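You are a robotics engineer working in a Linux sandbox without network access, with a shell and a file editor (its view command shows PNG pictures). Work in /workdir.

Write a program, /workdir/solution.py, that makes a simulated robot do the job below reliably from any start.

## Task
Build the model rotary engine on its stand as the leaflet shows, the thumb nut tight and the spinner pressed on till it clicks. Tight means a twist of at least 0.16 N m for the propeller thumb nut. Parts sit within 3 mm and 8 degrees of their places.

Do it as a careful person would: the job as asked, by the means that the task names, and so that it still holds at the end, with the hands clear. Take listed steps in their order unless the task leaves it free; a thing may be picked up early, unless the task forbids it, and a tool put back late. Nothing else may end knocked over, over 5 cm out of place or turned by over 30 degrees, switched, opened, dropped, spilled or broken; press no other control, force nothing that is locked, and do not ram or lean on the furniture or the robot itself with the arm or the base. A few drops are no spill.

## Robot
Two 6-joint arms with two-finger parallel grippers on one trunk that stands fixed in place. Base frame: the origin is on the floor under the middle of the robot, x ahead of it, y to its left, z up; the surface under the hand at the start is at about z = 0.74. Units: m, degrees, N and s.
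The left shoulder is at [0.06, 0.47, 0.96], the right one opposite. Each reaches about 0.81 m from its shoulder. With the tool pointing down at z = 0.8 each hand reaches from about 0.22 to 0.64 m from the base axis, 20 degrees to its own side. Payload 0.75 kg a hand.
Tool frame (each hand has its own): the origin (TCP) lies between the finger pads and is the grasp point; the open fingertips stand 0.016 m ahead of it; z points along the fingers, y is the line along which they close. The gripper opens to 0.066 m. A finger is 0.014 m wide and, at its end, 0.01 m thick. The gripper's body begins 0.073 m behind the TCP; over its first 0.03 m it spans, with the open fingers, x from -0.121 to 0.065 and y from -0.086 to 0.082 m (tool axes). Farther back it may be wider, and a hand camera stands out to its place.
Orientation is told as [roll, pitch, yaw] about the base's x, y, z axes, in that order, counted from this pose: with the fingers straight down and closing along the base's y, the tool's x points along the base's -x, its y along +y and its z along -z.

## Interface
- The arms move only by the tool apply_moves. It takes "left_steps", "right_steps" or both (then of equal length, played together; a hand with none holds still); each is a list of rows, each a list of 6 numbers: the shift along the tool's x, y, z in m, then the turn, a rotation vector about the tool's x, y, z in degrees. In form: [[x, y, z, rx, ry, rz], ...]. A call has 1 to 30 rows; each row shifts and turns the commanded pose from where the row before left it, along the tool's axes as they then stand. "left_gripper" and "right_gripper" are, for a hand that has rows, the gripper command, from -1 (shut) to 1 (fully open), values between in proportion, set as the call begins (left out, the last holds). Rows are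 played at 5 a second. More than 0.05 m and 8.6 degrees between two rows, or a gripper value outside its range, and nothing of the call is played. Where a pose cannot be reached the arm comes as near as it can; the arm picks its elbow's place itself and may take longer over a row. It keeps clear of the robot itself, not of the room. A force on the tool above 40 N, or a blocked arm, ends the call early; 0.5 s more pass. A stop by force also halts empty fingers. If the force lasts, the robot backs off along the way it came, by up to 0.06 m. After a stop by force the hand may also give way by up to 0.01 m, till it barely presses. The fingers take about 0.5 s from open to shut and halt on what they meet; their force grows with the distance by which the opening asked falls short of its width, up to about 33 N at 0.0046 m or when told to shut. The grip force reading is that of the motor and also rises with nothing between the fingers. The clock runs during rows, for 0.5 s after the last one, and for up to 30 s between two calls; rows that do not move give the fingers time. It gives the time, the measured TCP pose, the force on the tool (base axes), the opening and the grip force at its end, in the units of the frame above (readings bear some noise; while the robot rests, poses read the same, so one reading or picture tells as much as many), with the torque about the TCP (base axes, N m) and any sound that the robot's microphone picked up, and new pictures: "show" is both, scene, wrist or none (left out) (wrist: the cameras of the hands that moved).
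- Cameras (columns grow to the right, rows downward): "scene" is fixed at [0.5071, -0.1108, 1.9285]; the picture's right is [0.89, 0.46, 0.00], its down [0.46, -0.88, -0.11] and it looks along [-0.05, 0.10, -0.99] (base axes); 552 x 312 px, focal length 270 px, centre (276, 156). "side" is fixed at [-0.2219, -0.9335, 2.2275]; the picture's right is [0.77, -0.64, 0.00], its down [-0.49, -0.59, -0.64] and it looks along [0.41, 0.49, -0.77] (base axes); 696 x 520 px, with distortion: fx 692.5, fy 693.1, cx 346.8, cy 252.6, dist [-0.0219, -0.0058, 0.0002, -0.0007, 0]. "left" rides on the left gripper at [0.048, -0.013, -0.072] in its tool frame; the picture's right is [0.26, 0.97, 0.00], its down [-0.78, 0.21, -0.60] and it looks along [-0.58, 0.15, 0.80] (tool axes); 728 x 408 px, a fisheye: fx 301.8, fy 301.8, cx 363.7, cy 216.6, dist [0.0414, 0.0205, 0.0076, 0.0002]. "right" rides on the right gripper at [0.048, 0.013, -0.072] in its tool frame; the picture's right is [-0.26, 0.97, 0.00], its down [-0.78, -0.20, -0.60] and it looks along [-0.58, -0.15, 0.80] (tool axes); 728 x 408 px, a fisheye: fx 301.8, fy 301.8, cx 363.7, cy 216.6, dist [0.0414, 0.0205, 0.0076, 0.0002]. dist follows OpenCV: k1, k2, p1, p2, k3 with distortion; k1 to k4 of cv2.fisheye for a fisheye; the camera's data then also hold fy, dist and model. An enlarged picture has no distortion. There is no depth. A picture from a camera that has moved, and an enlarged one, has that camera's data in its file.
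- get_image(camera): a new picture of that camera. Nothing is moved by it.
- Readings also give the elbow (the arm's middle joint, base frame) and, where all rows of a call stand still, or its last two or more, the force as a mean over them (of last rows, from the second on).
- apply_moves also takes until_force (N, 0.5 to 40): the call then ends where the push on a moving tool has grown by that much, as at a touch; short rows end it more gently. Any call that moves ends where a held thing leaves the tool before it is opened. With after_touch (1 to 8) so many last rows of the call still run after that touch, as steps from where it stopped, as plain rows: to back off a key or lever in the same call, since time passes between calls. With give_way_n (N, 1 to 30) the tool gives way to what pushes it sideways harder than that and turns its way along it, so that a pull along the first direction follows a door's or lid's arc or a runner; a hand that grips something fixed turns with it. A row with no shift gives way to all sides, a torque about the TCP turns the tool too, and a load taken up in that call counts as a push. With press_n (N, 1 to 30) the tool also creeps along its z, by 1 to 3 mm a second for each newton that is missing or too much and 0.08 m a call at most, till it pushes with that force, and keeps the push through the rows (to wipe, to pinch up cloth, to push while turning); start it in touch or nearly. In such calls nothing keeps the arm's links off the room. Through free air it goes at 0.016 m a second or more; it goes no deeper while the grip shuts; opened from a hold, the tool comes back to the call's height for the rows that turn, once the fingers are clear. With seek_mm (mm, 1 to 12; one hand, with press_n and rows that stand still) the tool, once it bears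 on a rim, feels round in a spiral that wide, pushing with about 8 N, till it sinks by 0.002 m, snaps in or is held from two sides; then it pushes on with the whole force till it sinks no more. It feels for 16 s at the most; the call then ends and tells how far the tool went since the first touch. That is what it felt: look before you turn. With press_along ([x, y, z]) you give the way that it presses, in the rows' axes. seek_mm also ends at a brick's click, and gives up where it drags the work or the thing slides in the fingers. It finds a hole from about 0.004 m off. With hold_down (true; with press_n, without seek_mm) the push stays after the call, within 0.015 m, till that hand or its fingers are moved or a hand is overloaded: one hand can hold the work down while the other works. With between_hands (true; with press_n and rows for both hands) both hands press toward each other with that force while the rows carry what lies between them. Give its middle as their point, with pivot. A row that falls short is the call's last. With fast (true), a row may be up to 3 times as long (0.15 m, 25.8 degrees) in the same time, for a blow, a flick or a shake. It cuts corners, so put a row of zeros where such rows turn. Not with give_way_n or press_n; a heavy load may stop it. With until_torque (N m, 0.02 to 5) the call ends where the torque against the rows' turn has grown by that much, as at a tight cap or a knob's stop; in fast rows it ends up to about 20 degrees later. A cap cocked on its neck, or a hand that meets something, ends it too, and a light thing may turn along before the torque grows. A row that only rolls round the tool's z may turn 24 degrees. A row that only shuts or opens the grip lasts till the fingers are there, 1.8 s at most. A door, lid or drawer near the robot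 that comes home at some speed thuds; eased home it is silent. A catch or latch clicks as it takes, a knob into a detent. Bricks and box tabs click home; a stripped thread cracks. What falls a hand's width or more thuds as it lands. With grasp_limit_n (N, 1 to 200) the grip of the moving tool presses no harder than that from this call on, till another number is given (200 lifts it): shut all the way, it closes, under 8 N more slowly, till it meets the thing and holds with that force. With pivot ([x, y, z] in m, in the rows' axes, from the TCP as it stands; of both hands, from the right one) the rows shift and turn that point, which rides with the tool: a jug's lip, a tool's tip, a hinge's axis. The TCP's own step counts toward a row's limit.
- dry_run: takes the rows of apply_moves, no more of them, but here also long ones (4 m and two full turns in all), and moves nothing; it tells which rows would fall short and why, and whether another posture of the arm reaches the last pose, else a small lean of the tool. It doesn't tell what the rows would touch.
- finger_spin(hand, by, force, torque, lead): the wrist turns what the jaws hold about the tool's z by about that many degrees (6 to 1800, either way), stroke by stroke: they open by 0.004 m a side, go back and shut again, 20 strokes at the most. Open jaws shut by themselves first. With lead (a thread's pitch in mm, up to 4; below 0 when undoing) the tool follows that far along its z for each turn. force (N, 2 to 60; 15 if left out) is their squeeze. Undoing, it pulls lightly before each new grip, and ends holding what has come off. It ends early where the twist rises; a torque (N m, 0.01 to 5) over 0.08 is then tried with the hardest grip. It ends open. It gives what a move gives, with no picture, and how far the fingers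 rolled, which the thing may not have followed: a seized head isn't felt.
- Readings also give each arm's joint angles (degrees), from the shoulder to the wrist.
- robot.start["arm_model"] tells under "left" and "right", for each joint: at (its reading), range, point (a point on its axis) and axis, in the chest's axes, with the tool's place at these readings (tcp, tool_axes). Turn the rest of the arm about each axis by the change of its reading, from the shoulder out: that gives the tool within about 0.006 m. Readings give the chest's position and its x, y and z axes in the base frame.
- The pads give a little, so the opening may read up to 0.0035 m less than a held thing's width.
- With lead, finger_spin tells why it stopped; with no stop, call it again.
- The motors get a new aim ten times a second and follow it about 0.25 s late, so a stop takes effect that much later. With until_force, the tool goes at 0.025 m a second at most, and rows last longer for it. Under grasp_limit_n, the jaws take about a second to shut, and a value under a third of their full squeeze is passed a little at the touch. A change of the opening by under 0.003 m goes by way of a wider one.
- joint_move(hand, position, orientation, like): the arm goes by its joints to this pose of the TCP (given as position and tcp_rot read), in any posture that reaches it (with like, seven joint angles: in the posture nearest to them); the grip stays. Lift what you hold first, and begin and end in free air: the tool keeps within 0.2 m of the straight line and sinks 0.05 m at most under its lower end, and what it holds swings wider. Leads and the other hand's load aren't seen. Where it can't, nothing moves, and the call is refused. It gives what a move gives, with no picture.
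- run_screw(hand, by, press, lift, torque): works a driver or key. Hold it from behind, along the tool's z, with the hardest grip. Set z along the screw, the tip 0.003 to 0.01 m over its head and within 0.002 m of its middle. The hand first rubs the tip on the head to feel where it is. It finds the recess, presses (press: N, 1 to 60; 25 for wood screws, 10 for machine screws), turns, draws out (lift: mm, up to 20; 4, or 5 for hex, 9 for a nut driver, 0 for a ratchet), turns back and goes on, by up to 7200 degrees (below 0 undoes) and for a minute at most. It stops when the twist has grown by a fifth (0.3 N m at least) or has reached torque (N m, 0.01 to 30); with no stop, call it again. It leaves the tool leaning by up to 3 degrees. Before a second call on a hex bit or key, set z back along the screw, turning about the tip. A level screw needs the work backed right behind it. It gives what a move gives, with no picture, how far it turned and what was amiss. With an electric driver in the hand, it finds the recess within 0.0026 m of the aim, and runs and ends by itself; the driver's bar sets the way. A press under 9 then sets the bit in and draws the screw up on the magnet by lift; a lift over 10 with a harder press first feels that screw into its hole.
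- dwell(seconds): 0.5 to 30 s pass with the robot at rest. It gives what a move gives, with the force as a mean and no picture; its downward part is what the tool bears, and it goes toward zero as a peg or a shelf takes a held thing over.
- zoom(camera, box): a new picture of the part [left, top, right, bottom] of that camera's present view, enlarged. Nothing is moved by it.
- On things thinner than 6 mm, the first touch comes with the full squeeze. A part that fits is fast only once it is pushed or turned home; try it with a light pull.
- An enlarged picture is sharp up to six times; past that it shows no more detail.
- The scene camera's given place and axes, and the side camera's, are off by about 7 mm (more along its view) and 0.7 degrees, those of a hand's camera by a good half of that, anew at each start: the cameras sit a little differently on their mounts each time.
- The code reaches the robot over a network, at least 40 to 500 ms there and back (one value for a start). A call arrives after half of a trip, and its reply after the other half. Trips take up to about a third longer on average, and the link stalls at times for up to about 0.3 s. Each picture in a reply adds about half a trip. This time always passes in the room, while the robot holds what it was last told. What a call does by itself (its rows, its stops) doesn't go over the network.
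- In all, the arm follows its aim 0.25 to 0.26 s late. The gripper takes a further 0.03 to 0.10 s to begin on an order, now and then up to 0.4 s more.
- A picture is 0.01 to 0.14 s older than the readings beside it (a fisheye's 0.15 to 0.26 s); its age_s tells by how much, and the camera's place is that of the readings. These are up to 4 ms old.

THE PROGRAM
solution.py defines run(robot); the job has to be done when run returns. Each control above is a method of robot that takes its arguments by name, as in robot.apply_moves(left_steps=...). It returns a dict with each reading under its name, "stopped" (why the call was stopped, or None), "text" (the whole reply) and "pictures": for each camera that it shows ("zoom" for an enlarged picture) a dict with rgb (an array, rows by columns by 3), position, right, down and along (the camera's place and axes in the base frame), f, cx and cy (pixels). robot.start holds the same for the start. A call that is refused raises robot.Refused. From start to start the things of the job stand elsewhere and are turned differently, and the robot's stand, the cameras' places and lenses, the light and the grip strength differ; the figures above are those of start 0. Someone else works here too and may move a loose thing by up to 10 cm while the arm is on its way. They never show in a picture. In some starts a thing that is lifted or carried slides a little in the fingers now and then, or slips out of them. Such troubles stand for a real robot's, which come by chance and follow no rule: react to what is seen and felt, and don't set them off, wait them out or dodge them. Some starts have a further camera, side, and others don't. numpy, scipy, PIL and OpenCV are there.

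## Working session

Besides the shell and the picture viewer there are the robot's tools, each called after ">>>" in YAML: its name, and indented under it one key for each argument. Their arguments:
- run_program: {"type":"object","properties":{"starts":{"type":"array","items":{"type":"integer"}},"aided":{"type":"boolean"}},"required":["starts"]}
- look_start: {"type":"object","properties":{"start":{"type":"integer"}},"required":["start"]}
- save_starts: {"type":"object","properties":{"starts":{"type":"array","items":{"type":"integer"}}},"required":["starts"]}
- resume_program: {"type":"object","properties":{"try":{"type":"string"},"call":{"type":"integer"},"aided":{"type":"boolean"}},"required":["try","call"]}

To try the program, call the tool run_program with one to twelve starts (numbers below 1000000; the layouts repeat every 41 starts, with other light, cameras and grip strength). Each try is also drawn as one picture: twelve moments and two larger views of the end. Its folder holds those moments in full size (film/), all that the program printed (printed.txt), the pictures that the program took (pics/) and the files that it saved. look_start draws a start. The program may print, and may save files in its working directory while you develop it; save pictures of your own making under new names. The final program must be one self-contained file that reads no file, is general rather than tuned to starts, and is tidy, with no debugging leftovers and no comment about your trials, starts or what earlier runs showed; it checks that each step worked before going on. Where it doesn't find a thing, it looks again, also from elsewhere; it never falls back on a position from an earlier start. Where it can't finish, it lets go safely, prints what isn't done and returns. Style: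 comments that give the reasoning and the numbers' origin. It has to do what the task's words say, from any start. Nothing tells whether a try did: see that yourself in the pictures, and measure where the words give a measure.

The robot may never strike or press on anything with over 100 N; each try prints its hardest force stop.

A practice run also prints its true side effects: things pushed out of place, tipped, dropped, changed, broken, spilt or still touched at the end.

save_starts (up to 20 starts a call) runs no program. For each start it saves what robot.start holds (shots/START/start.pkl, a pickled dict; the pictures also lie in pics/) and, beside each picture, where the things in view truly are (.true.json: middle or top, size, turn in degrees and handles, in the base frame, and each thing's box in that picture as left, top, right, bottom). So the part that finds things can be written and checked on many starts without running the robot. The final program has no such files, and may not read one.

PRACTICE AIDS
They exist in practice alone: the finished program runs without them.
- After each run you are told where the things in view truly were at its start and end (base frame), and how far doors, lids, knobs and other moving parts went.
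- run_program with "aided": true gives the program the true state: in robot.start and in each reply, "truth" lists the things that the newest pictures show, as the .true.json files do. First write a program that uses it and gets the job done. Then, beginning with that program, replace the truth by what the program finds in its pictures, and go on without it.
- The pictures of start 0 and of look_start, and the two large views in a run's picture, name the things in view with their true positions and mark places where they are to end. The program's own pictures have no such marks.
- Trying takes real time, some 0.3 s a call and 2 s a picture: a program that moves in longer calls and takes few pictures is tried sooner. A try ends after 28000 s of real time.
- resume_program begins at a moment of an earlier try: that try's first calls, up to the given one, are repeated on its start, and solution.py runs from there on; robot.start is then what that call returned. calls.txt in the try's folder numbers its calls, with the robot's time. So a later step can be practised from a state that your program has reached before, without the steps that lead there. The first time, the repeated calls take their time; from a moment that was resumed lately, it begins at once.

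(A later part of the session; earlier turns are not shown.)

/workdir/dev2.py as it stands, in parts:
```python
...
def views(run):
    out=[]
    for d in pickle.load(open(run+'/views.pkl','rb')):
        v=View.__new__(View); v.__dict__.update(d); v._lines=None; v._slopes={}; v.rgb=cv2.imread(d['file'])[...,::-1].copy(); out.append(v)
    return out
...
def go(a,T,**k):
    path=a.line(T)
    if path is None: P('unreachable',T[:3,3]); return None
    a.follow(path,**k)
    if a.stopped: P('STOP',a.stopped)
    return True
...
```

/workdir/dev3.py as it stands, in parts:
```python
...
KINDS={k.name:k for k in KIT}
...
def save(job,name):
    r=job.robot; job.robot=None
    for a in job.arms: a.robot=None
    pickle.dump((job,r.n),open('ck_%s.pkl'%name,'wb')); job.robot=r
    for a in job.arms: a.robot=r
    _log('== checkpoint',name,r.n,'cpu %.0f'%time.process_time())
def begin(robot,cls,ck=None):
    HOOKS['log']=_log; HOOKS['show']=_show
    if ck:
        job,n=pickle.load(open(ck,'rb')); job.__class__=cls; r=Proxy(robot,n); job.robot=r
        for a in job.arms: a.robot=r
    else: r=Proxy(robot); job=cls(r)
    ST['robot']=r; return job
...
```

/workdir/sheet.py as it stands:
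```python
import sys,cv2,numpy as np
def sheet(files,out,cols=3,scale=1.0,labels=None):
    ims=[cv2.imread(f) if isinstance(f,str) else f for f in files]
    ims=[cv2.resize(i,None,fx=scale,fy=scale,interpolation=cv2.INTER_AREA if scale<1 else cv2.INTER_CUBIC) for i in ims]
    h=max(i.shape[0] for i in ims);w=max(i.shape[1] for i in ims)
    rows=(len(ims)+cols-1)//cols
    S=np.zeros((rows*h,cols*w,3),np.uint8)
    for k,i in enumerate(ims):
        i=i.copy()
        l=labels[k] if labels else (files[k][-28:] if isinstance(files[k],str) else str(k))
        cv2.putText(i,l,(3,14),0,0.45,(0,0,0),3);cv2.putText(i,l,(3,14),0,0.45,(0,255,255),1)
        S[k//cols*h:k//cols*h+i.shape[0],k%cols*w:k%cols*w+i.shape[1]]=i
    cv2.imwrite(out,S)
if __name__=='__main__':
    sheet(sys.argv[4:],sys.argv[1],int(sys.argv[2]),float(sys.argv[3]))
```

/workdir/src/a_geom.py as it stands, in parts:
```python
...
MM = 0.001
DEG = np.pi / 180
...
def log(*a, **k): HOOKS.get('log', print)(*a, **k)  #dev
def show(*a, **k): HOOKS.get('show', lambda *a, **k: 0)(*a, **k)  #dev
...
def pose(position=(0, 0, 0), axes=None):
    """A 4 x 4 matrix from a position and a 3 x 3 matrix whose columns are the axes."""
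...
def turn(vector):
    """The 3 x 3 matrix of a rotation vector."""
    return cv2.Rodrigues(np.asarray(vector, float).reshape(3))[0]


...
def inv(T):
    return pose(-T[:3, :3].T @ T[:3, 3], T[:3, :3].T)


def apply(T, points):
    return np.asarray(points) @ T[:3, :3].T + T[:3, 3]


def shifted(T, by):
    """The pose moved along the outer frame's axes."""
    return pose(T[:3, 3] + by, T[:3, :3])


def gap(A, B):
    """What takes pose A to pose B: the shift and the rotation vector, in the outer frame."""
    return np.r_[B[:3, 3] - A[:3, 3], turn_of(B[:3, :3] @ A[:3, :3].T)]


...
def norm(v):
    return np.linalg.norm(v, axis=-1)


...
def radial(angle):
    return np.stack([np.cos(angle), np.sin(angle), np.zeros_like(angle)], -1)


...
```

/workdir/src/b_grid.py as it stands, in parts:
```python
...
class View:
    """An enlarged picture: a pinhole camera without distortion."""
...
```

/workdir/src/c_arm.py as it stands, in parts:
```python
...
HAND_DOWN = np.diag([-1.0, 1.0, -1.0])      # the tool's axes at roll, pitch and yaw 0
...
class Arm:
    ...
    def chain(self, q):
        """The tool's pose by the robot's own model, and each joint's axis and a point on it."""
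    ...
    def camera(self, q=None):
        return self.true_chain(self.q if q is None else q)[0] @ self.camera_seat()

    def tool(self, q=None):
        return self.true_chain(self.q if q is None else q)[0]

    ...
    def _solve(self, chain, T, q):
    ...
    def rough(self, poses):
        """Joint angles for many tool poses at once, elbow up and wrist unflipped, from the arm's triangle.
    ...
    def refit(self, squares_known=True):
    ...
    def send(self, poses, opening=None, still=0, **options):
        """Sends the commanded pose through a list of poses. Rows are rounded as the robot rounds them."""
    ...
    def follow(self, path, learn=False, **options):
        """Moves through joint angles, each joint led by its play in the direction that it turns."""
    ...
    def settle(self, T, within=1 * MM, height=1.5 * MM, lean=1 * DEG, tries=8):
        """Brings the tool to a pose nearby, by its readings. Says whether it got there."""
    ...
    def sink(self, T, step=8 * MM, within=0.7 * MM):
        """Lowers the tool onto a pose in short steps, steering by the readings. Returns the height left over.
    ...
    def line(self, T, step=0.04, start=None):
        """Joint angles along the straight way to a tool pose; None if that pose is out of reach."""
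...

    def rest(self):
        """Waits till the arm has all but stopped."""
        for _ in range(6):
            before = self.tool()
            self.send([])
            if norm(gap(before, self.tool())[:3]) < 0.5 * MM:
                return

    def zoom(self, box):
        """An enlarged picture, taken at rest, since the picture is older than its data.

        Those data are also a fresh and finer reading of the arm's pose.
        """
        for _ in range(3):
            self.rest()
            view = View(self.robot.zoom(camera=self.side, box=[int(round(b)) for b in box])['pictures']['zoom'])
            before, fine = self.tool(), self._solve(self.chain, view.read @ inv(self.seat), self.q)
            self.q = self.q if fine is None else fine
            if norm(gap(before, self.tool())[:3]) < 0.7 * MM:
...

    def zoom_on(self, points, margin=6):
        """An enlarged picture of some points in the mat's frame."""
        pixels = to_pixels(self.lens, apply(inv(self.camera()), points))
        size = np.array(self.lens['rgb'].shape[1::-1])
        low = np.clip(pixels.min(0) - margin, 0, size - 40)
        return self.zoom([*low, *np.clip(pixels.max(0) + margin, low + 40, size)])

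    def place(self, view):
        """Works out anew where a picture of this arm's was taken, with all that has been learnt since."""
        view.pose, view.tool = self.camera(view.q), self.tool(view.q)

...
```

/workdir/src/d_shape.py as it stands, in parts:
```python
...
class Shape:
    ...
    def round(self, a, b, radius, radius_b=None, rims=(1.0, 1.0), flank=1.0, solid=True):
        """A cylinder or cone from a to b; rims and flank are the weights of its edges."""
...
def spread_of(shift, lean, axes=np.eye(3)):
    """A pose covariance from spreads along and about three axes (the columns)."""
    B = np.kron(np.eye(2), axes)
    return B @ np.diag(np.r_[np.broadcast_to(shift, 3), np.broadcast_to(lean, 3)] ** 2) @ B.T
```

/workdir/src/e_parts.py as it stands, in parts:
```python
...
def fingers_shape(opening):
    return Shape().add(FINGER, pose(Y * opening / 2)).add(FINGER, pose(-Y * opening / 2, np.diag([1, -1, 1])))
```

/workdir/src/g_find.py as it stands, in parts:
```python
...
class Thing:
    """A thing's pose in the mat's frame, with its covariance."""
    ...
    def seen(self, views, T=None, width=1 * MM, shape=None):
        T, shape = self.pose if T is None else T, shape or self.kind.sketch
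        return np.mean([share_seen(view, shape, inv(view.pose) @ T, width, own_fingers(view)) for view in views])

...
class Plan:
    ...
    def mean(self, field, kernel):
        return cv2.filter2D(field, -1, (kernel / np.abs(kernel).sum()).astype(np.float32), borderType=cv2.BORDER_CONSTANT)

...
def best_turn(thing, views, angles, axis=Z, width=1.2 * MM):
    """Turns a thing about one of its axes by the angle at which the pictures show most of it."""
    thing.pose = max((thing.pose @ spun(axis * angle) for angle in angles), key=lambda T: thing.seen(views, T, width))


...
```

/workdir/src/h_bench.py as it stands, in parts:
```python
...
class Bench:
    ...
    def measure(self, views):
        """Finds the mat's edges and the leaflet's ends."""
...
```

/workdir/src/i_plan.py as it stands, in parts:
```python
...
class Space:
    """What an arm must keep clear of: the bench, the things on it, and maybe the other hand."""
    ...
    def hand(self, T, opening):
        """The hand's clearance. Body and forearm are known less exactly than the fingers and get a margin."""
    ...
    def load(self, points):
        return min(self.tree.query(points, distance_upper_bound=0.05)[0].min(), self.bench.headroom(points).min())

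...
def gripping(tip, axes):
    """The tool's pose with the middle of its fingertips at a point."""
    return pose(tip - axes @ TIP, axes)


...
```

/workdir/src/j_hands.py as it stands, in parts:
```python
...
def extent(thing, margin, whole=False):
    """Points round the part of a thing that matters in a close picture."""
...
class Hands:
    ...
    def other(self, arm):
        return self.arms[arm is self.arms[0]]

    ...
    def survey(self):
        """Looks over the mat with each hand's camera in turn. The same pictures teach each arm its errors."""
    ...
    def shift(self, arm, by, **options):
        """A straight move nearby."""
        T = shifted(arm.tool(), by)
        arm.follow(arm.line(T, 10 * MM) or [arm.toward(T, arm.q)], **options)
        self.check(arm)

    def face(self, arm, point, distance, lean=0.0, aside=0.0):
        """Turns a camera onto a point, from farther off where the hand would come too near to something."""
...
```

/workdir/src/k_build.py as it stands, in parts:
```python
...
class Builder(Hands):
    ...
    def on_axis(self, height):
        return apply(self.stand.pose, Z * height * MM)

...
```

```bash
cd /workdir && sed -n 1,60p src/b_grid.py && cat pv.py lg.sh dev2.py && ./lg.sh '017*' 1 | head -70
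```

```text
from a_geom import *

# ---------------------------------------------------------------- enlarged pictures, and the mat's grid

GRID = 20 * MM          # pitch of the lines printed on the cutting mat


class View:
    """An enlarged picture: a pinhole camera without distortion."""

    def __init__(self, picture):
        self.rgb = picture['rgb']
        self.f, self.centre = picture['f'], np.array([picture['cx'], picture['cy']]) - 0.5
        self.size = np.array(self.rgb.shape[1::-1])
        self.read = camera_pose(picture)
        self._lines, self._slopes = None, {}

    def project(self, points):
        return points[..., :2] / np.maximum(points[..., 2:], 1e-3) * self.f + self.centre

    def rays(self, pixels):
        pixels = np.asarray(pixels, float)
        return np.concatenate([(pixels - self.centre) / self.f, np.ones_like(pixels[..., :1])], -1)

    def inside(self, pixels, margin=0):
        return np.all((pixels >= margin) & (pixels <= self.size - 1 - margin), -1)

    def slopes(self, level):
        """Each colour's slope along columns and rows, and the brightness, in the picture halved so many times."""
        if level not in self._slopes:
            small = cv2.resize(self.rgb.astype(np.float32), None, fx=0.5 ** level, fy=0.5 ** level,
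                               interpolation=cv2.INTER_AREA)
            small = cv2.GaussianBlur(small, (0, 0), 0.7 if level else 1.0)
            self._slopes[level] = [cv2.Sobel(small, -1, i, 1 - i, scale=1 / 8) for i in (1, 0)] + [small.mean(2) + 40]
        return self._slopes[level]

    def grid_lines(self, distance):
        """Points on the mat's pale lines, each as its ray and the normal of the plane through the line."""
        if self._lines is None:
            # Work at a scale where a line (under 1 mm wide) is about two pixels wide.
            shrink = min(1.0, 2400 * distance / self.f)
            small = cv2.resize(self.rgb, None, fx=shrink, fy=shrink, interpolation=cv2.INTER_AREA)
            light = np.log(cv2.GaussianBlur(small.astype(np.float32).mean(2), (0, 0), 1.3) + 8)
            gx, gy = (cv2.Sobel(light, -1, i, 1 - i, scale=1 / 8) for i in (1, 0))
            xx, xy, yy = (cv2.Sobel(light, -1, i, 2 - i, scale=1 / 4) for i in (2, 1, 0))
            bend = (xx + yy) / 2 - np.hypot((xx - yy) / 2, xy)
            across = np.arctan2(2 * xy, xx - yy) / 2 + np.pi / 2
            nx, ny = np.cos(across), np.sin(across)
            offset = -(gx * nx + gy * ny) / np.minimum(bend, -1e-6)
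            mat = cv2.erode(is_mat(cv2.blur(small, (3, 3))).astype(np.uint8), np.ones((7, 7), np.uint8)) > 0
            ridge = mat & (bend < -0.004) & (np.abs(offset) < 0.55) & (np.abs(xx + yy - bend) < -0.3 * bend)
            _, label, stats, _ = cv2.connectedComponentsWithStats(ridge.astype(np.uint8))
            v, u = np.nonzero(ridge & (stats[label, cv2.CC_STAT_AREA] >= 7))
            keep = slice(None, None, max(1, len(u) // 2500))
            v, u = v[keep], u[keep]
            normal = np.c_[nx[v, u], ny[v, u]]
            rays = self.rays((np.c_[u, v] + offset[v, u, None] * normal + 0.5) / shrink - 0.5)
            along = np.c_[-normal[:, 1], normal[:, 0], np.zeros(len(u))]
            self._lines = rays, unit(np.cross(rays, along)), self.f * shrink
        return self._lines
"""python3 pv.py run cols scale idx... -> v/a.png with overlays (idx may be a tag; suffix r = raw)"""
from dev3 import *
from sheet import sheet
run=sorted(glob.glob('/workdir/runs/'+sys.argv[1]))[-1]; L=pickle.load(open(run+'/views.pkl','rb')); ims=[];lab=[]
for a in sys.argv[4:]:
    raw=a[0].isdigit() and a.endswith('r'); a=a[:-1] if raw else a
    ix=range(int(a.split('-')[0]),int(a.split('-')[-1])+1) if a[0].isdigit() else [i for i,d in enumerate(L) if d['tag']==a]
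    for i in ix:
        d=L[i]; v=View.__new__(View); v.__dict__.update(d); v._slopes={}; v.rgb=cv2.imread(d['file'])[...,::-1].copy()
        im=overlay(v,[] if raw else [(KINDS[n].sketch,inv(v.pose)@T) for n,T in d['things']],own_fingers(v)); k=728/max(im.shape)
        ims.append(cv2.resize(im,None,fx=k,fy=k)); lab.append('%d %s %s'%(i,d['tag'],d.get('side','')[:1]))
sheet(ims,'/workdir/v/a.png',int(sys.argv[2]),float(sys.argv[3]),lab)
#!/bin/bash
# lg.sh run maxlevel [grep]
for d in $(ls -d /workdir/runs/$1); do echo "## $d"; awk -F'|' -v m=${2:-0} '!/^[0-9]\|/ || $1<=m' $d/log.txt | sed 's/^[0-9]|//; s/  */ /g; s/\[ /[/g; s/ \]/]/g' | grep -E "${3:-.}"; done
import sys,os,pickle; sys.path.insert(0,'/workdir/src')
from d_shape import *
np.set_printoptions(precision=2,suppress=True,linewidth=200)
def down(p,yaw=0,pitch=0,roll=0): return pose(p,turn(Z*yaw*DEG)@turn(-Y*pitch*DEG)@turn(X*roll*DEG)@HAND_DOWN)
LOG=[]
def keep(v,tag,**k):
    f='im%03d.jpg'%len(LOG); cv2.imwrite(f,v.rgb[...,::-1],[1,98,cv2.IMWRITE_JPEG_SAMPLING_FACTOR,cv2.IMWRITE_JPEG_SAMPLING_FACTOR_444])
    d={a:b for a,b in v.__dict__.items() if a!='rgb' and not a.startswith('_')}; d.update(k,tag=tag,file=os.path.abspath(f)); LOG.append(d); pickle.dump(LOG,open('views.pkl','wb'))
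def views(run):
    out=[]
    for d in pickle.load(open(run+'/views.pkl','rb')):
        v=View.__new__(View); v.__dict__.update(d); v._lines=None; v._slopes={}; v.rgb=cv2.imread(d['file'])[...,::-1].copy(); out.append(v)
    return out
def ball(p,r): return np.array(p)+r*np.r_[np.eye(3),-np.eye(3)]
def go(a,T,**k):
    path=a.line(T)
    if path is None: P('unreachable',T[:3,3]); return None
    a.follow(path,**k)
    if a.stopped: P('STOP',a.stopped)
    return True
def travel(a,T,z=0.22,**k):
    H=a.tool()
    if H[2,3]<z-0.02: go(a,shifted(H,Z*(z-H[2,3])))
    if T[2,3]<z-0.02: go(a,shifted(T,Z*(z-T[2,3])))
    return go(a,T,**k)
_out=[]
def P(*a):
    if not _out: _out.append(open('log.txt','w'))
    print(*a,file=_out[0],flush=True)
U=np.r_[[MM]*3,[DEG]*3]

import json
def view_png(f):
    p=json.load(open(f[:-4]+'.json')); p['rgb']=cv2.imread(f)[...,::-1].copy(); return View(p)
def ortho(v,C,T,ur,vr,res=0.1):
    """resample plane z=0 of pose T (world) over ranges in mm, with ruler"""
    u=np.arange(ur[0],ur[1],res); w=np.arange(vr[1],vr[0],-res); G=np.stack(np.meshgrid(u,w),-1)
    P=np.concatenate([G*MM,np.zeros(G.shape[:2]+(1,))],-1); px=v.project(apply(inv(C)@T,P)).astype(np.float32)
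    o=cv2.remap(v.rgb,px,None,cv2.INTER_CUBIC)[...,::-1].copy(); st=5 if ur[1]-ur[0]<90 else 10
    for a in range(int(np.ceil(ur[0]/st)*st),int(ur[1]),st):
        x=int((a-ur[0])/res); cv2.putText(o,str(a),(x-6,o.shape[0]-4),0,0.35,(0,255,255),1)
        for b in range(int(np.ceil(vr[0]/st)*st),int(vr[1]),st):
            y=int((vr[1]-b)/res); cv2.drawMarker(o,(x,y),(255,0,255),0,3); cv2.putText(o,str(b),(1,y+4),0,0.35,(0,255,255),1)
    return o
def on_plane(v,C,px,z=0):
    d=v.rays(px)@C[:3,:3].T; return C[:3,3]+d*((z-C[2,3])/d[...,2])[...,None]
def overlay(v,items,cover=None,im=None):
    im=v.rgb[...,::-1].copy() if im is None else im
    for k,(sh,T) in enumerate(items):
        e=seen_edges(v,sh,T,cover)
        if not len(e[0]): continue
        px,n=edge_pixels(v,T,*e[:2]); off,st=edges_near(v,px,n,4); ok=(st/(1+(off/2)**2)**2).max(1)>0.35
        for p,o in zip(px,ok): cv2.circle(im,tuple(np.int32(np.round(p*16))),20,[(255,255,0),(255,0,255),(0,255,255)][k%3] if o else (0,0,255),-1,cv2.LINE_AA,4)
    return im
## /workdir/runs/017_start0
51|82 inspect mounting ring [612.3 277.97 0.91] z [-0. -0. 1.] merit 0.88
51|82 choose mounting ring left cost 1.1 checks 120 tool z [-0. -0.64 -0.77] x [0. 0.77 -0.64] q [39.53 47.95 76.46 43.53 26.22 -65.1] drop 0
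54|91 zoom again [0.53 -0.73 0.06 -0.08 0.07 0.01]
57|93 zoom again [0.69 -0.44 0.03 -0.09 0.03 0.05]
60|95 zoom again [0.53 -0.52 -0.05 -0.06 0.03 0.03]
60|95 before [0.06 0.04 -0.43 -0.05 0.1 -0.] share 0.82
67|102 at grasp [0.39 0.05 -0.3 0.05 -0.49 0.62]
68|103 shut 50.6 33.0 [0.34 -0.45 -0.56 -0.25 -0.66 0.54]
71|106 zoom again [0.72 -0.74 -0.1 -0.1 0.02 0.01]
74|108 zoom again [0.78 -0.66 0.3 -0.08 -0.03 -0.03]
77|110 grip [-0.26 -0.02 0.59 -0.33 -0.35 0.2] share 0.78 opening 50.6
77|110 choose mounting ring left cost 0.2 checks 1 tool z [0.01 -0.64 -0.77] x [-0. 0.77 -0.64] q [37.67 50.26 71.72 44.84 34.66 -74.19] drop 0
82|122 zoom again [0.62 0.1 -0.49 -0.04 0.01 -0.02]
85|124 zoom again [0.6 0.09 -0.57 -0.06 0.04 -0.02]
88|126 zoom again [0.81 0.04 -0.52 -0.07 0.02 -0.03]
91|128 zoom again [1. -0.55 0.28 -0.08 -0.04 0.05]
94|130 zoom again [0.94 -0.61 0.23 -0.07 -0.05 0.02]
97|132 zoom again [0.56 -0.44 -0.25 -0.03 -0.01 0.01]
97|132 view right [0.13 -0.07 -0. -0.03 -0.03 0.01] share 0.84
97|132 view left [-0.36 -0.33 -0.67 0.02 0.01 0.39] share 0.60
97|132 relate [0.37 1.1 1.23 0.04 -0.1 -0.01] shares [0.84 0.6 0.71 0.79 0.71 0.79]
106|140 zoom again [0.54 0.1 -0.56 -0.05 0.06 -0.01]
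109|142 zoom again [0.53 0.11 -0.57 -0.05 0.06 -0.01]
112|144 zoom again [0.54 0.23 -0.56 -0.03 0.05 -0.]
115|146 zoom again [0.94 -0.65 0.24 -0.12 -0. 0.03]
118|148 zoom again [0.7 -0.42 0.25 -0.08 0.01 -0.01]
121|150 zoom again [0.78 -0.53 0.31 -0.07 -0.02 0.05]
121|150 view right [-0.21 0.04 -0.29 -0.03 -0.04 0.12] share 0.63
121|150 view left [-0.17 -0.52 -0.45 0.03 -0.03 -0.] share 0.53
121|150 relate [0.36 1.24 0.25 2.01 2.36 -0.03] shares [0.63 0.53 0.11 0.42 0.12 0.31]
126|156 over [0.26 0.21 4.47 -0.44 -0.55 -0.03]
145|172 left 68.5
148|174 zoom again [0.58 -0.02 -0.55 -0.02 0.06 0.]
151|176 zoom again [0.58 -0.02 -0.56 -0.03 0.07 0.]
154|178 zoom again [0.67 -0.02 -0.58 -0.02 0.07 0.01]
159|183 zoom again [0.85 -0.11 -0.51 -0.03 0.06 -0.02]
162|185 zoom again [0.85 -0.12 -0.52 -0.03 0.06 -0.02]
165|187 zoom again [0.85 -0.12 -0.53 -0.03 0.06 -0.02]
165|187 == checkpoint mounting 165 cpu 10
168|194 zoom again [0.48 -0.8 0.14 0. -0.06 -0.04]
171|196 zoom again [0.39 -0.78 0.16 -0.04 -0.06 -0.02]
174|198 zoom again [0.31 -0.76 0.16 -0.04 -0.04 -0.03]
177|202 inspect intake pipe ring [573.11 424.11 0.94] z [0. -0. 1.] merit 0.61
177|202 choose intake pipe ring left cost 0.7 checks 41 tool z [-0.5 0.29 -0.82] x [0.71 -0.41 -0.57] q [42.43 45.54 74.95 20.6 26.49 -33.54] drop 0
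180|213 zoom again [0.55 -0.42 0.26 -0.06 -0.02 0.]
183|215 zoom again [0.56 -0.5 0.2 -0.1 0.01 0.03]
187|218 zoom again [0.95 -0.3 0.29 -0.1 -0.01 0.06]
187|218 before [0.38 0.13 -0.31 -0.03 -0.04 -0.07] share 0.85
193|224 at grasp [0.2 -0.05 0.67 -0.01 -0.05 0.64]
194|225 shut 45.6 32.5 [0.04 -0.24 -0.04 -0.18 -0.24 0.58]
198|229 zoom again [0.64 -0.53 0.32 -0.06 -0. -0.01]
201|231 zoom again [1.02 -0.5 -0.03 -0.04 -0. 0.01]
204|233 zoom again [0.83 -0.52 -0.05 -0.05 -0.01 -0.]
204|233 grip [2.92 -1.79 -3.63 -2.35 1.09 0.19] share 0.27 opening 45.6
204|233 choose intake pipe ring left cost 0.1 checks 1 tool z [-0.5 0.32 -0.81] x [0.7 -0.4 -0.59] q [41.54 46.62 73.7 25.92 27.09 -38.4] drop 0
209|243 zoom again [0.49 0.37 -0.46 -0.03 0.08 0.01]
212|245 zoom again [0.49 0.37 -0.46 -0.03 0.08 0.02]
215|247 zoom again [0.49 0.37 -0.46 -0.03 0.08 0.02]
218|249 zoom again [0.68 -0.64 0.1 -0.04 -0.02 -0.01]
221|251 zoom again [0.83 -0.4 0.15 -0.04 -0.03 -0.02]
224|253 zoom again [0.52 -0.5 -0.09 -0.04 -0.02 -0.02]
224|253 view right [0.03 -0.05 -0.03 -0.02 -0.02 -0.01] share 0.31
224|253 view left [-0.12 -0.27 -0.53 0.03 -0.01 0.34] share 0.49
224|253 relate [1.18 0.2 0.21 -1.02 0.4 -0.18] shares [0.31 0.49 0.11 0.4 0.12 0.39]
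228|256 zoom again [0.48 0.37 -0.48 -0.03 0.08 0.02]
231|258 zoom again [0.48 0.37 -0.48 -0.03 0.08 0.02]
234|260 zoom again [0.48 0.37 -0.48 -0.03 0.08 0.02]
237|262 zoom again [0.8 -0.37 -0.05 -0.07 -0.01 0.04]
240|264 zoom again [0.79 -0.35 -0.02 -0.05 0.01 0.03]
```

```bash
cd /workdir && python3 - <<'E'
import re
p='src/c_arm.py'; s=open(p).read()
a=s.index('    def rest(self):'); b=s.index('    def zoom_on(')
s=s[:a]+'''    def rest(self):
        """Waits till the arm has all but stopped, and reads where."""
        for _ in range(6):
            before = self.tool()
            self.send([])
            if norm(gap(before, self.tool())[:3]) < 0.5 * MM:
                return

    def zoom(self, box):
        """An enlarged picture, taken at rest, since a picture is older than the readings."""
        self.rest()
        view = View(self.robot.zoom(camera=self.side, box=[int(round(b)) for b in box])['pictures']['zoom'])
        view.q, view.side, view.opening = self.q.copy(), self.side, self.opening
        self.place(view)
        log('   zoom', self.side, (inv(self.chain(self.q)[0]) @ view.read)[:3, 3] / MM, level=2)  #dev
        return view

'''+s[b:]
open(p,'w').write(s)
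E
cat > solution.py <<'E'
import sys; sys.path.insert(0,'/workdir')
from dev3 import *
@guarded
def run(robot):
    job=begin(robot,Builder)
    job.survey(); save(job,'survey')
    st=job.stand; st.placed=True
    arm=min(job.arms,key=lambda a:norm((st.middle-a.shoulder)[:2])); w=job.other(arm)
    az=np.arctan2(*(st.middle-arm.shoulder)[1::-1])
    def G(yaw): return gripping(job.on_axis(21)+4*MM*radial(az+yaw),turn(Z*(az+yaw))@turn(-Y*50*DEG)@HAND_DOWN)
    job.face(w,job.on_axis(60),0.36,45*DEG)
    def look():
        v=w.zoom_on(extent(st,10*MM,True)); t=Thing(STAND,st.pose,RESTING); best_turn(t,[v],np.arange(-60,60,2)*DEG); t.fit([v]); log('stand',gap(st.pose,t.pose)/U,t.share); show('stand',v,t)
    look()
    job.go(arm,shifted(G(0),Z*0.03-radial(az)*0.05),0.066)
    arm.follow(arm.line(shifted(G(0),Z*0.015),0.01),still=2); arm.settle(shifted(G(0),Z*0.01)); arm.sink(G(0))
    arm.send([],opening=0,still=4); log('shut',arm.opening/MM,gap(G(0),arm.tool())/U)
    for yaw in (5,10,15,20,25):
        arm.follow(arm.line(G(yaw*DEG)),still=2); log(yaw,gap(G(0),arm.tool())/U,job.robot.last[arm.side+'_torque'],job.robot.last[arm.side+'_wrist_force'],arm.opening/MM)
    look()
    arm.send([],opening=0.066,still=3); job.shift(arm,Z*0.02); job.shift(arm,Z*0.02-radial(az)*0.06)
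    look()
E
```

```text
(no output)
```

>>> run_program:
  starts: [4]
  aided: true

```text
start 4: the program ran to its end; ended at 108 s after 45 calls; force stops 0; side effects: none; picture: runs/018_start4/film.png
truly, at the start (base frame, m): mounting ring middle [0.439, 0.454, 0.755], turned 132.0 degrees; intake pipe ring middle [0.653, 0.446, 0.757], turned 103.0 degrees; crankcase middle [0.585, -0.049, 0.759], turned -90.0 degrees; finned cylinder middle [0.382, 0.383, 0.763], turned -175.0 degrees; finned cylinder middle [0.326, 0.264, 0.763], turned -177.0 degrees; finned cylinder middle [0.373, 0.11, 0.763], turned 93.0 degrees; finned cylinder middle [0.44, 0.582, 0.754], turned 1.0 degrees; finned cylinder middle [0.46, 0.242, 0.763], turned -69.0 degrees; finned cylinder middle [0.308, 0.376, 0.763], turned -144.0 degrees; finned cylinder middle [0.333, 0.527, 0.763], turned -99.0 degrees; finned cylinder middle [0.454, 0.341, 0.763], turned 18.0 degrees; finned cylinder middle [0.511, 0.572, 0.76], turned 95.0 degrees; crankcase cover middle [0.485, -0.054, 0.754], turned -90.0 degrees; push rod ring middle [0.582, -0.292, 0.756], turned -122.0 degrees; propeller boss middle [0.333, -0.171, 0.754], turned 87.0 degrees; wooden propeller middle [0.394, -0.091, 0.756], turned -89.0 degrees
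truly, at the end (base frame, m): mounting ring middle [0.439, 0.454, 0.755], turned 132.0 degrees; intake pipe ring middle [0.653, 0.446, 0.757], turned 103.0 degrees; crankcase middle [0.585, -0.049, 0.759], turned -90.0 degrees; finned cylinder middle [0.382, 0.383, 0.763], turned -175.0 degrees; finned cylinder middle [0.326, 0.264, 0.763], turned -177.0 degrees; finned cylinder middle [0.373, 0.11, 0.763], turned 93.0 degrees; finned cylinder middle [0.44, 0.582, 0.754], turned 1.0 degrees; finned cylinder middle [0.46, 0.242, 0.763], turned -69.0 degrees; finned cylinder middle [0.308, 0.376, 0.763], turned -144.0 degrees; finned cylinder middle [0.333, 0.527, 0.763], turned -99.0 degrees; finned cylinder middle [0.454, 0.341, 0.763], turned 18.0 degrees; finned cylinder middle [0.511, 0.572, 0.76], turned 95.0 degrees; crankcase cover middle [0.485, -0.054, 0.754], turned -90.0 degrees; push rod ring middle [0.582, -0.292, 0.756], turned -122.0 degrees; propeller boss middle [0.333, -0.171, 0.754], turned 87.0 degrees; wooden propeller middle [0.394, -0.091, 0.756], turned -89.0 degrees
, in run
    job.go(arm,shifted(G(0),Z*0.03-radial(az)*0.05),0.066)
    ~~~~~~^^^^^^^^^^^^^^^^^^^^^^^^^^^^^^^^^^^^^^^^^^^^^^^^
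  File "/workdir/src/j_hands.py", line 78, in go
    raise Trouble('a place is out of the %s arm\'s reach' % arm.side)
c_arm.Trouble: a place is out of the left arm's reach
```

```bash
cd /workdir && ./lg.sh '018*' 2 'zoom|stand|check' | head -32; cat > t14.py <<'E'
from dev3 import *
job,n=pickle.load(open('runs/018_start4/ck_survey.pkl','rb'))
st=job.stand
for arm in job.arms:
    print(arm.side,arm.seat[:3,3]/MM,arm.shoulder,norm((st.middle-arm.shoulder)[:2]))
    az=np.arctan2(*(st.middle-arm.shoulder)[1::-1])
    for p in (30,40,50):
      for yaw in (0,25):
        T=gripping(job.on_axis(21)+4*MM*radial(az),turn(Z*(az+yaw*DEG))@turn(-Y*p*DEG)@HAND_DOWN); print(p,yaw,arm.rough(T)/DEG,'%.1f'%(Space(job.bench,arm).hand(T,0.066)/MM))
E
python3 t14.py
```

```text
## /workdir/runs/018_start4
7|9 zoom right [47.48 12.73 -73.01]
10|14 zoom right [48.51 13.72 -72.72]
13|20 zoom right [47.87 13.15 -72.94]
16|23 zoom right [47.39 12.97 -72.62]
19|29 zoom right [48.1 13.55 -72.55]
22|34 zoom right [47.75 12.62 -72.75]
26|44 zoom left [47.97 -12.24 -73.44]
29|49 zoom left [47.8 -13.45 -73.5]
32|55 zoom left [47.69 -12.03 -73.41]
35|58 zoom left [48.08 -11.62 -73.34]
38|64 zoom left [47.59 -13.03 -73.22]
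41|69 zoom left [48.24 -11.74 -73.31]
42|72 stand [505.33 119.97 -0.04] yaw 30 tilt 0 merit 0.72
42|72 == checkpoint survey 42 cpu 56
45|107 zoom right [47.5 13.3 -72.59]
45|107 stand [0.1 -0.14 -0.03 -0.04 -0.03 -0.12] 0.7668810375530575
45|107 pic 12 stand
right [ 48.28  13.92 -72.91] [ 0.06 -0.47  0.21] 0.7390257955198587
30 0 [51.27 78.72 11.32  3.86 62.9   3.75] -17.1
30 25 [ 47.4   78.72  11.32  19.41  67.1  -28.69] -16.5
40 0 [51.24 80.69 11.32  4.07 50.93  3.6 ] -0.8
40 25 [ 46.02  80.65  11.32  27.38  57.65 -34.47] -0.2
50 0 [51.22 69.99 38.28  4.94 24.68  2.69] 2.3
50 25 [ 44.71  83.19  11.32  38.23  48.77 -43.31] 2.3
left [ 47.41 -12.44 -73.41] [0.06 0.47 0.21] 0.5665502785223437
30 0 [37.71 37.55 94.32  0.93 15.51  1.13] -17.1
30 25 [ 43.18  39.29  90.84 -32.16  24.91  58.12] -16.5
40 0 [ 37.69  36.25 102.76  -8.22  -1.62  10.27] -0.8
40 25 [ 45.23  38.38  98.3  -67.62  19.23  94.22] -0.7
50 0 [  37.67   37.07  109.16 -177.83   13.38  179.86] 2.9
50 25 [  47.2    39.42  103.79 -103.64   24.25  131.2 ] 2.9
```

```bash
cd /workdir && cat > t14.py <<'E'
from dev3 import *
job,n=pickle.load(open('runs/018_start4/ck_survey.pkl','rb'))
V=views('runs/018_start4')[:12]
for arm in job.arms:
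    vs=[v for v in V if v.side==arm.side]
    print(arm.side,len(arm.sightings))
    print(np.array([gap(arm.camera(q),C)/U for q,C,_ in arm.sightings]))
    print('read-heard world');print(np.array([gap(arm.chain(v.q)[0]@arm.seat,v.read)/U for v in vs]))
    print(np.array([v.read[:3,3]/MM for v in vs]))
    fine=[arm._solve(arm.chain,v.read@inv(arm.seat),v.q) for v in vs]
    print((np.array(fine)-[v.q for v in vs])/DEG)
    arm.sightings=[(q,C,c) for q,(_,C,c) in zip(fine,arm.sightings)]; arm.refit(); arm.refit()
    print(np.array([gap(arm.camera(q),C)/U for q,C,_ in arm.sightings]))
E
python3 t14.py; grep -n -m3 -A14 'zoom' runs/018_start4/calls.txt | head -20
```

```text
right 6
[[ 0.01 -0.12 -0.1   0.06 -0.   -0.07]
 [ 0.1   0.17 -0.06 -0.02 -0.   -0.05]
 [ 0.05  0.05 -0.02 -0.01 -0.   -0.03]
 [-0.04  0.06  0.01  0.03 -0.02  0.06]
 [-0.07 -0.2   0.04 -0.02  0.05  0.09]
 [-0.03  0.04  0.13 -0.04 -0.02  0.01]]
read-heard world
[[ 1.35  0.45 -0.24  0.22 -0.12  0.04]
 [-0.32 -0.1  -0.13 -0.05  0.05  0.01]
 [ 0.87  0.03  0.03  0.13 -0.08 -0.02]
 [ 1.12  0.69  0.24  0.19 -0.12  0.01]
 [ 0.17 -0.25 -0.45 -0.01  0.02  0.01]
 [ 1.3   0.53 -0.2   0.2  -0.12  0.05]]
[[ 361.4 -257.7 1107.7]
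 [ 360.7  -72.3 1109. ]
 [ 291.4  -15.1 1075.6]
 [ 418.2  -57.6 1028. ]
 [ 463.4 -141.4 1079.3]
 [ 502.4 -282.7 1098.6]]
[[-0.08  0.18 -0.3   0.06 -0.12 -0.11]
 [ 0.02 -0.05  0.12 -0.    0.    0.01]
 [-0.08  0.06 -0.13 -0.   -0.07 -0.06]
 [-0.05  0.24 -0.48  0.05  0.01 -0.07]
 [-0.03  0.    0.09  0.01 -0.05 -0.06]
 [-0.04  0.29 -0.52  0.11  0.   -0.09]]
[[-0.01 -0.21 -0.07  0.01 -0.01 -0.07]
 [ 0.11  0.08  0.07  0.   -0.01 -0.01]
 [ 0.04  0.23 -0.02 -0.01 -0.01 -0.02]
 [-0.07 -0.05 -0.02  0.03  0.01  0.02]
 [-0.16 -0.17  0.05 -0.02  0.02  0.07]
 [ 0.08  0.1  -0.02 -0.02 -0.01  0.02]]
left 6
[[-0.06  0.26  0.13 -0.02  0.03 -0.05]
 [ 0.06  0.05  0.06 -0.02 -0.   -0.01]
 [ 0.14 -0.   -0.04  0.03  0.02 -0.02]
 [-0.02  0.14  0.05 -0.    0.01  0.05]
 [-0.03 -0.11 -0.18  0.02 -0.03  0.03]
 [-0.15 -0.36  0.02 -0.01 -0.06 -0.  ]]
read-heard world
[[-0.32  0.47  0.17  0.02  0.1   0.04]
 [ 0.41 -0.97  0.27  0.08 -0.01  0.06]
 [ 0.14  0.48 -0.01  0.02  0.14  0.04]
 [ 0.45  0.96 -0.01  0.02  0.16  0.05]
 [ 0.03 -0.64 -0.05  0.04  0.    0.08]
 [ 0.3   1.04  0.11  0.01  0.09  0.04]]
[[ 360.5  498.4 1109.1]
 [ 360.5  310.8 1107.4]
 [ 319.4  167.5 1104.6]
 [ 458.9  192.4 1087.1]
 [ 500.3  330.2 1103.9]
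 [ 529.   498.7 1106.2]]
[[-0.07 -0.02  0.03 -0.03  0.09 -0.04]
 [ 0.15  0.09 -0.18 -0.05  0.03  0.24]
 [-0.08 -0.01  0.04  0.08  0.08 -0.04]
 [-0.13  0.03 -0.04  0.08  0.14 -0.08]
 [ 0.07  0.02 -0.03 -0.03 -0.02  0.15]
 [-0.12  0.14 -0.24 -0.02  0.17 -0.13]]
[[ 0.12  0.23  0.4  -0.03  0.05 -0.05]
 [-0.    0.09 -0.08 -0.04  0.03 -0.  ]
 [ 0.16  0.1  -0.03  0.   -0.02 -0.01]
 [-0.08  0.05 -0.17 -0.02 -0.03  0.03]
 [ 0.03 -0.09 -0.17  0.   -0.02  0.02]
 [-0.2  -0.39  0.18  0.01 -0.02  0.  ]]
7:7 9.3 s zoom
8-8 13.4 s apply_moves
9-9 14.2 s apply_moves
10:10 14.3 s zoom
11-11 19.5 s apply_moves
12-12 20.3 s apply_moves
13:13 20.4 s zoom
14-14 22.7 s apply_moves
15-15 23.5 s apply_moves
16-16 23.6 s zoom
17-17 28.4 s apply_moves
18-18 29.2 s apply_moves
19-19 29.3 s zoom
20-20 33.5 s apply_moves
21-21 34.3 s apply_moves
22-22 34.4 s zoom
23-23 39.4 s apply_moves
24-24 43.9 s apply_moves
25-25 44.9 s apply_moves
26-26 45.0 s zoom
```

```bash
cd /workdir && sed -i "/log('   zoom', self.side/d" src/c_arm.py && cat > solution.py <<'E'
import sys; sys.path.insert(0,'/workdir')
from dev3 import *
@guarded
def run(robot):
    job=begin(robot,Builder,'/workdir/runs/018_start4/ck_survey.pkl')
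    st=job.stand; st.placed=True
    arm=min(job.arms,key=lambda a:norm((st.middle-a.shoulder)[:2])); w=job.other(arm)
    az=np.arctan2(*(st.middle-arm.shoulder)[1::-1])-30*DEG
    def G(yaw): return gripping(job.on_axis(21)+4*MM*radial(az-yaw),turn(Z*(az-yaw))@turn(-Y*43*DEG)@HAND_DOWN)
    job.face(w,job.on_axis(60),0.36,45*DEG)
    def look():
        v=w.zoom_on(extent(st,10*MM,True)); t=Thing(STAND,st.pose,RESTING); best_turn(t,[v],np.arange(-60,60,2)*DEG); t.fit([v]); log('stand',gap(st.pose,t.pose)/U,t.share); show('stand',v,t)
    look()
    job.go(arm,shifted(G(0),Z*0.03-radial(az)*0.02),0.066)
    arm.follow(arm.line(shifted(G(0),Z*0.015),0.01),still=2); arm.settle(shifted(G(0),Z*0.01)); arm.sink(G(0))
    arm.send([],opening=0,still=4); log('shut',arm.opening/MM,gap(G(0),arm.tool())/U)
    for yaw in (5,10,15,20,25):
        arm.follow(arm.line(G(yaw*DEG)),still=2); log(yaw,gap(G(0),arm.tool())/U,job.robot.last[arm.side+'_torque'],job.robot.last[arm.side+'_wrist_force'],arm.opening/MM)
    look()
    arm.send([],opening=0.066,still=3); job.shift(arm,Z*0.02); job.shift(arm,Z*0.02-radial(az)*0.03)
    look()
E
```

```text
(no output)
```

>>> resume_program:
  try: "018_start4"
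  call: 42
  aided: true

```text
start 4: the program ran to its end; ended at 106 s after 24 calls; force stops 0; side effects: none; picture: runs/019_start4/film.png
truly, at the start (base frame, m): mounting ring middle [0.439, 0.454, 0.755], turned 132.0 degrees; intake pipe ring middle [0.653, 0.446, 0.757], turned 103.0 degrees; crankcase middle [0.585, -0.049, 0.759], turned -90.0 degrees; finned cylinder middle [0.382, 0.383, 0.763], turned -175.0 degrees; finned cylinder middle [0.326, 0.264, 0.763], turned -177.0 degrees; finned cylinder middle [0.373, 0.11, 0.763], turned 93.0 degrees; finned cylinder middle [0.44, 0.582, 0.754], turned 1.0 degrees; finned cylinder middle [0.46, 0.242, 0.763], turned -69.0 degrees; finned cylinder middle [0.308, 0.376, 0.763], turned -144.0 degrees; finned cylinder middle [0.333, 0.527, 0.763], turned -99.0 degrees; finned cylinder middle [0.454, 0.341, 0.763], turned 18.0 degrees; finned cylinder middle [0.511, 0.572, 0.76], turned 95.0 degrees; crankcase cover middle [0.485, -0.054, 0.754], turned -90.0 degrees; push rod ring middle [0.582, -0.292, 0.756], turned -122.0 degrees; propeller boss middle [0.333, -0.171, 0.754], turned 87.0 degrees; wooden propeller middle [0.394, -0.091, 0.756], turned -89.0 degrees
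truly, at the end (base frame, m): mounting ring middle [0.439, 0.454, 0.755], turned 132.0 degrees; intake pipe ring middle [0.653, 0.446, 0.757], turned 103.0 degrees; crankcase middle [0.585, -0.049, 0.759], turned -90.0 degrees; finned cylinder middle [0.382, 0.383, 0.763], turned -175.0 degrees; finned cylinder middle [0.326, 0.264, 0.763], turned -177.0 degrees; finned cylinder middle [0.373, 0.11, 0.763], turned 93.0 degrees; finned cylinder middle [0.44, 0.582, 0.754], turned 1.0 degrees; finned cylinder middle [0.46, 0.242, 0.763], turned -69.0 degrees; finned cylinder middle [0.308, 0.376, 0.763], turned -144.0 degrees; finned cylinder middle [0.333, 0.527, 0.763], turned -99.0 degrees; finned cylinder middle [0.454, 0.341, 0.763], turned 18.0 degrees; finned cylinder middle [0.511, 0.572, 0.76], turned 95.0 degrees; crankcase cover middle [0.485, -0.054, 0.754], turned -90.0 degrees; push rod ring middle [0.582, -0.292, 0.756], turned -122.0 degrees; propeller boss middle [0.333, -0.171, 0.754], turned 87.0 degrees; wooden propeller middle [0.394, -0.091, 0.756], turned -89.0 degrees
```

```bash
cd /workdir && ./lg.sh '019*' 1
```

```text
## /workdir/runs/019_start4
45|77 stand [-0.13 0.04 -0.02 -0.03 -0.01 -0.13] 0.7686138357881613
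52|91 shut 47.300000000000004 [-0.68 0.4 -0.63 -0.58 -0.64 -0.]
53|92 5 [-0.38 2.2 -1.02 0.35 0.14 -5.38] [0.15, -0.19, 0.07] [-12.7, 8.9, 8.6] 46.3
54|93 10 [0.22 1.4 -1.21 -0.04 0.87 -8.94] [0.1, -0.1, 0.55] [-7.8, 2.8, 3.8] 46.5
55|94 15 [0.85 1.43 -1.32 -0.26 1.55 -13.47] [0.06, -0.27, 0.89] [-7.7, 1.3, 2.4] 47.6
56|96 20 [1.21 2.57 -1.42 -0.02 1.51 -18.47] [0.12, -0.24, 0.82] [-6.9, 2.7, 2.9] 47.199999999999996
57|97 25 [1.92 4.39 -1.88 0.48 0.62 -24.72] [0.01, -0.17, 0.21] [-8.4, 4.8, 3.7] 47.6
60|98 stand [0.21 -0.26 -0.03 -0.04 -0.03 -0.46] 0.7024426377332238
66|105 stand [0.11 0.11 0. -0.03 -0.03 -0.48] 0.7504600886619388
```

```bash
cd /workdir
cat > t15.py <<'E'
from dev3 import *
V=views('runs/017_start0')
for i,v in enumerate(V):
    if v.tag not in('grip','relate'): continue
    if v.tag=='relate' and v.side=='right': continue
    vs=[v] if v.tag=='grip' else V[i-1:i+1]
    kind=KINDS[v.things[0][0]]; T0=v.things[0][1]; tool=v.tool; t0=time.time()
    hand=[(fingers_shape(v.opening),tool),(BODIES[v.side],tool)]
    def fit(T):
        t=Thing(kind,T,None)
        for reach in (3*MM,1.2*MM):
            t.spread=spread_of([reach,1*MM,reach],[2*DEG,5*DEG,2*DEG],tool[:3,:3])
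            t.share=np.mean([t.measure(w,reach,hand*(w.side!=v.side)) for w in vs])
        return t
    pivot=apply(tool,TIP-4*MM*Z)
    seeds=[pose(pivot+tool[:3,:3]@np.array([x,0,z])*MM,turn(tool[:3,1]*a*DEG))@pose(-pivot)@T0 for x in range(-9,10,3) for z in range(-6,10,3) for a in range(-14,15,7)]
    t=Thing(kind,T0,None); seeds.sort(key=lambda T:-t.seen(vs[-1:],T,1.5*MM))
    fits=[fit(T) for T in [T0]+seeds[:5]]; best=max(fits,key=lambda t:t.share)
    print(i,v.tag,kind.name,np.array([t.share for t in fits]),gap(T0,best.pose)/U,'tool',gap(inv(tool)@T0,inv(tool)@best.pose)/U,'%.1f s'%(time.time()-t0))
E
python3 t15.py
```

```text
3 grip mounting ring [0.78 0.78 0.78 0.27 0.31 0.78] [-0.01  0.05  0.02  0.   -0.   -0.  ] tool [ 0.02 -0.   -0.04 -0.    0.    0.  ] 2.1 s
5 relate mounting ring [0.67 0.67 0.2  0.18 0.18 0.22] [ 0.   -0.03  0.05  0.07  0.17  0.06] tool [-0.06 -0.   -0.02  0.08  0.09 -0.15] 2.7 s
7 relate mounting ring [0.21 0.43 0.21 0.17 0.13 0.21] [-0.63 -0.58 -5.02 -1.63 -2.28 -0.01] tool [ 2.89 -0.77  4.12 -1.5  -2.01  1.26] 2.7 s
13 grip intake pipe ring [0.86 0.86 0.86 0.86 0.15 0.18] [ 2.06 -4.08 -1.63 -0.94  1.99 -1.33] tool [-2.31  2.2   3.66  2.37 -1.02 -0.06] 3.0 s
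15 relate intake pipe ring [0.34 0.34 0.19 0.17 0.13 0.2 ] [ 1.17 -0.5  -0.39 -0.48  0.34  0.02] tool [-0.6   0.8   0.88  0.42 -0.25 -0.32] 4.9 s
17 relate intake pipe ring [0.51 0.51 0.16 0.16 0.19 0.24] [ 1.71 -1.44 -0.91 -0.13  0.73 -0.45] tool [-1.19  0.83  1.93  0.82  0.25 -0.04] 5.0 s
```

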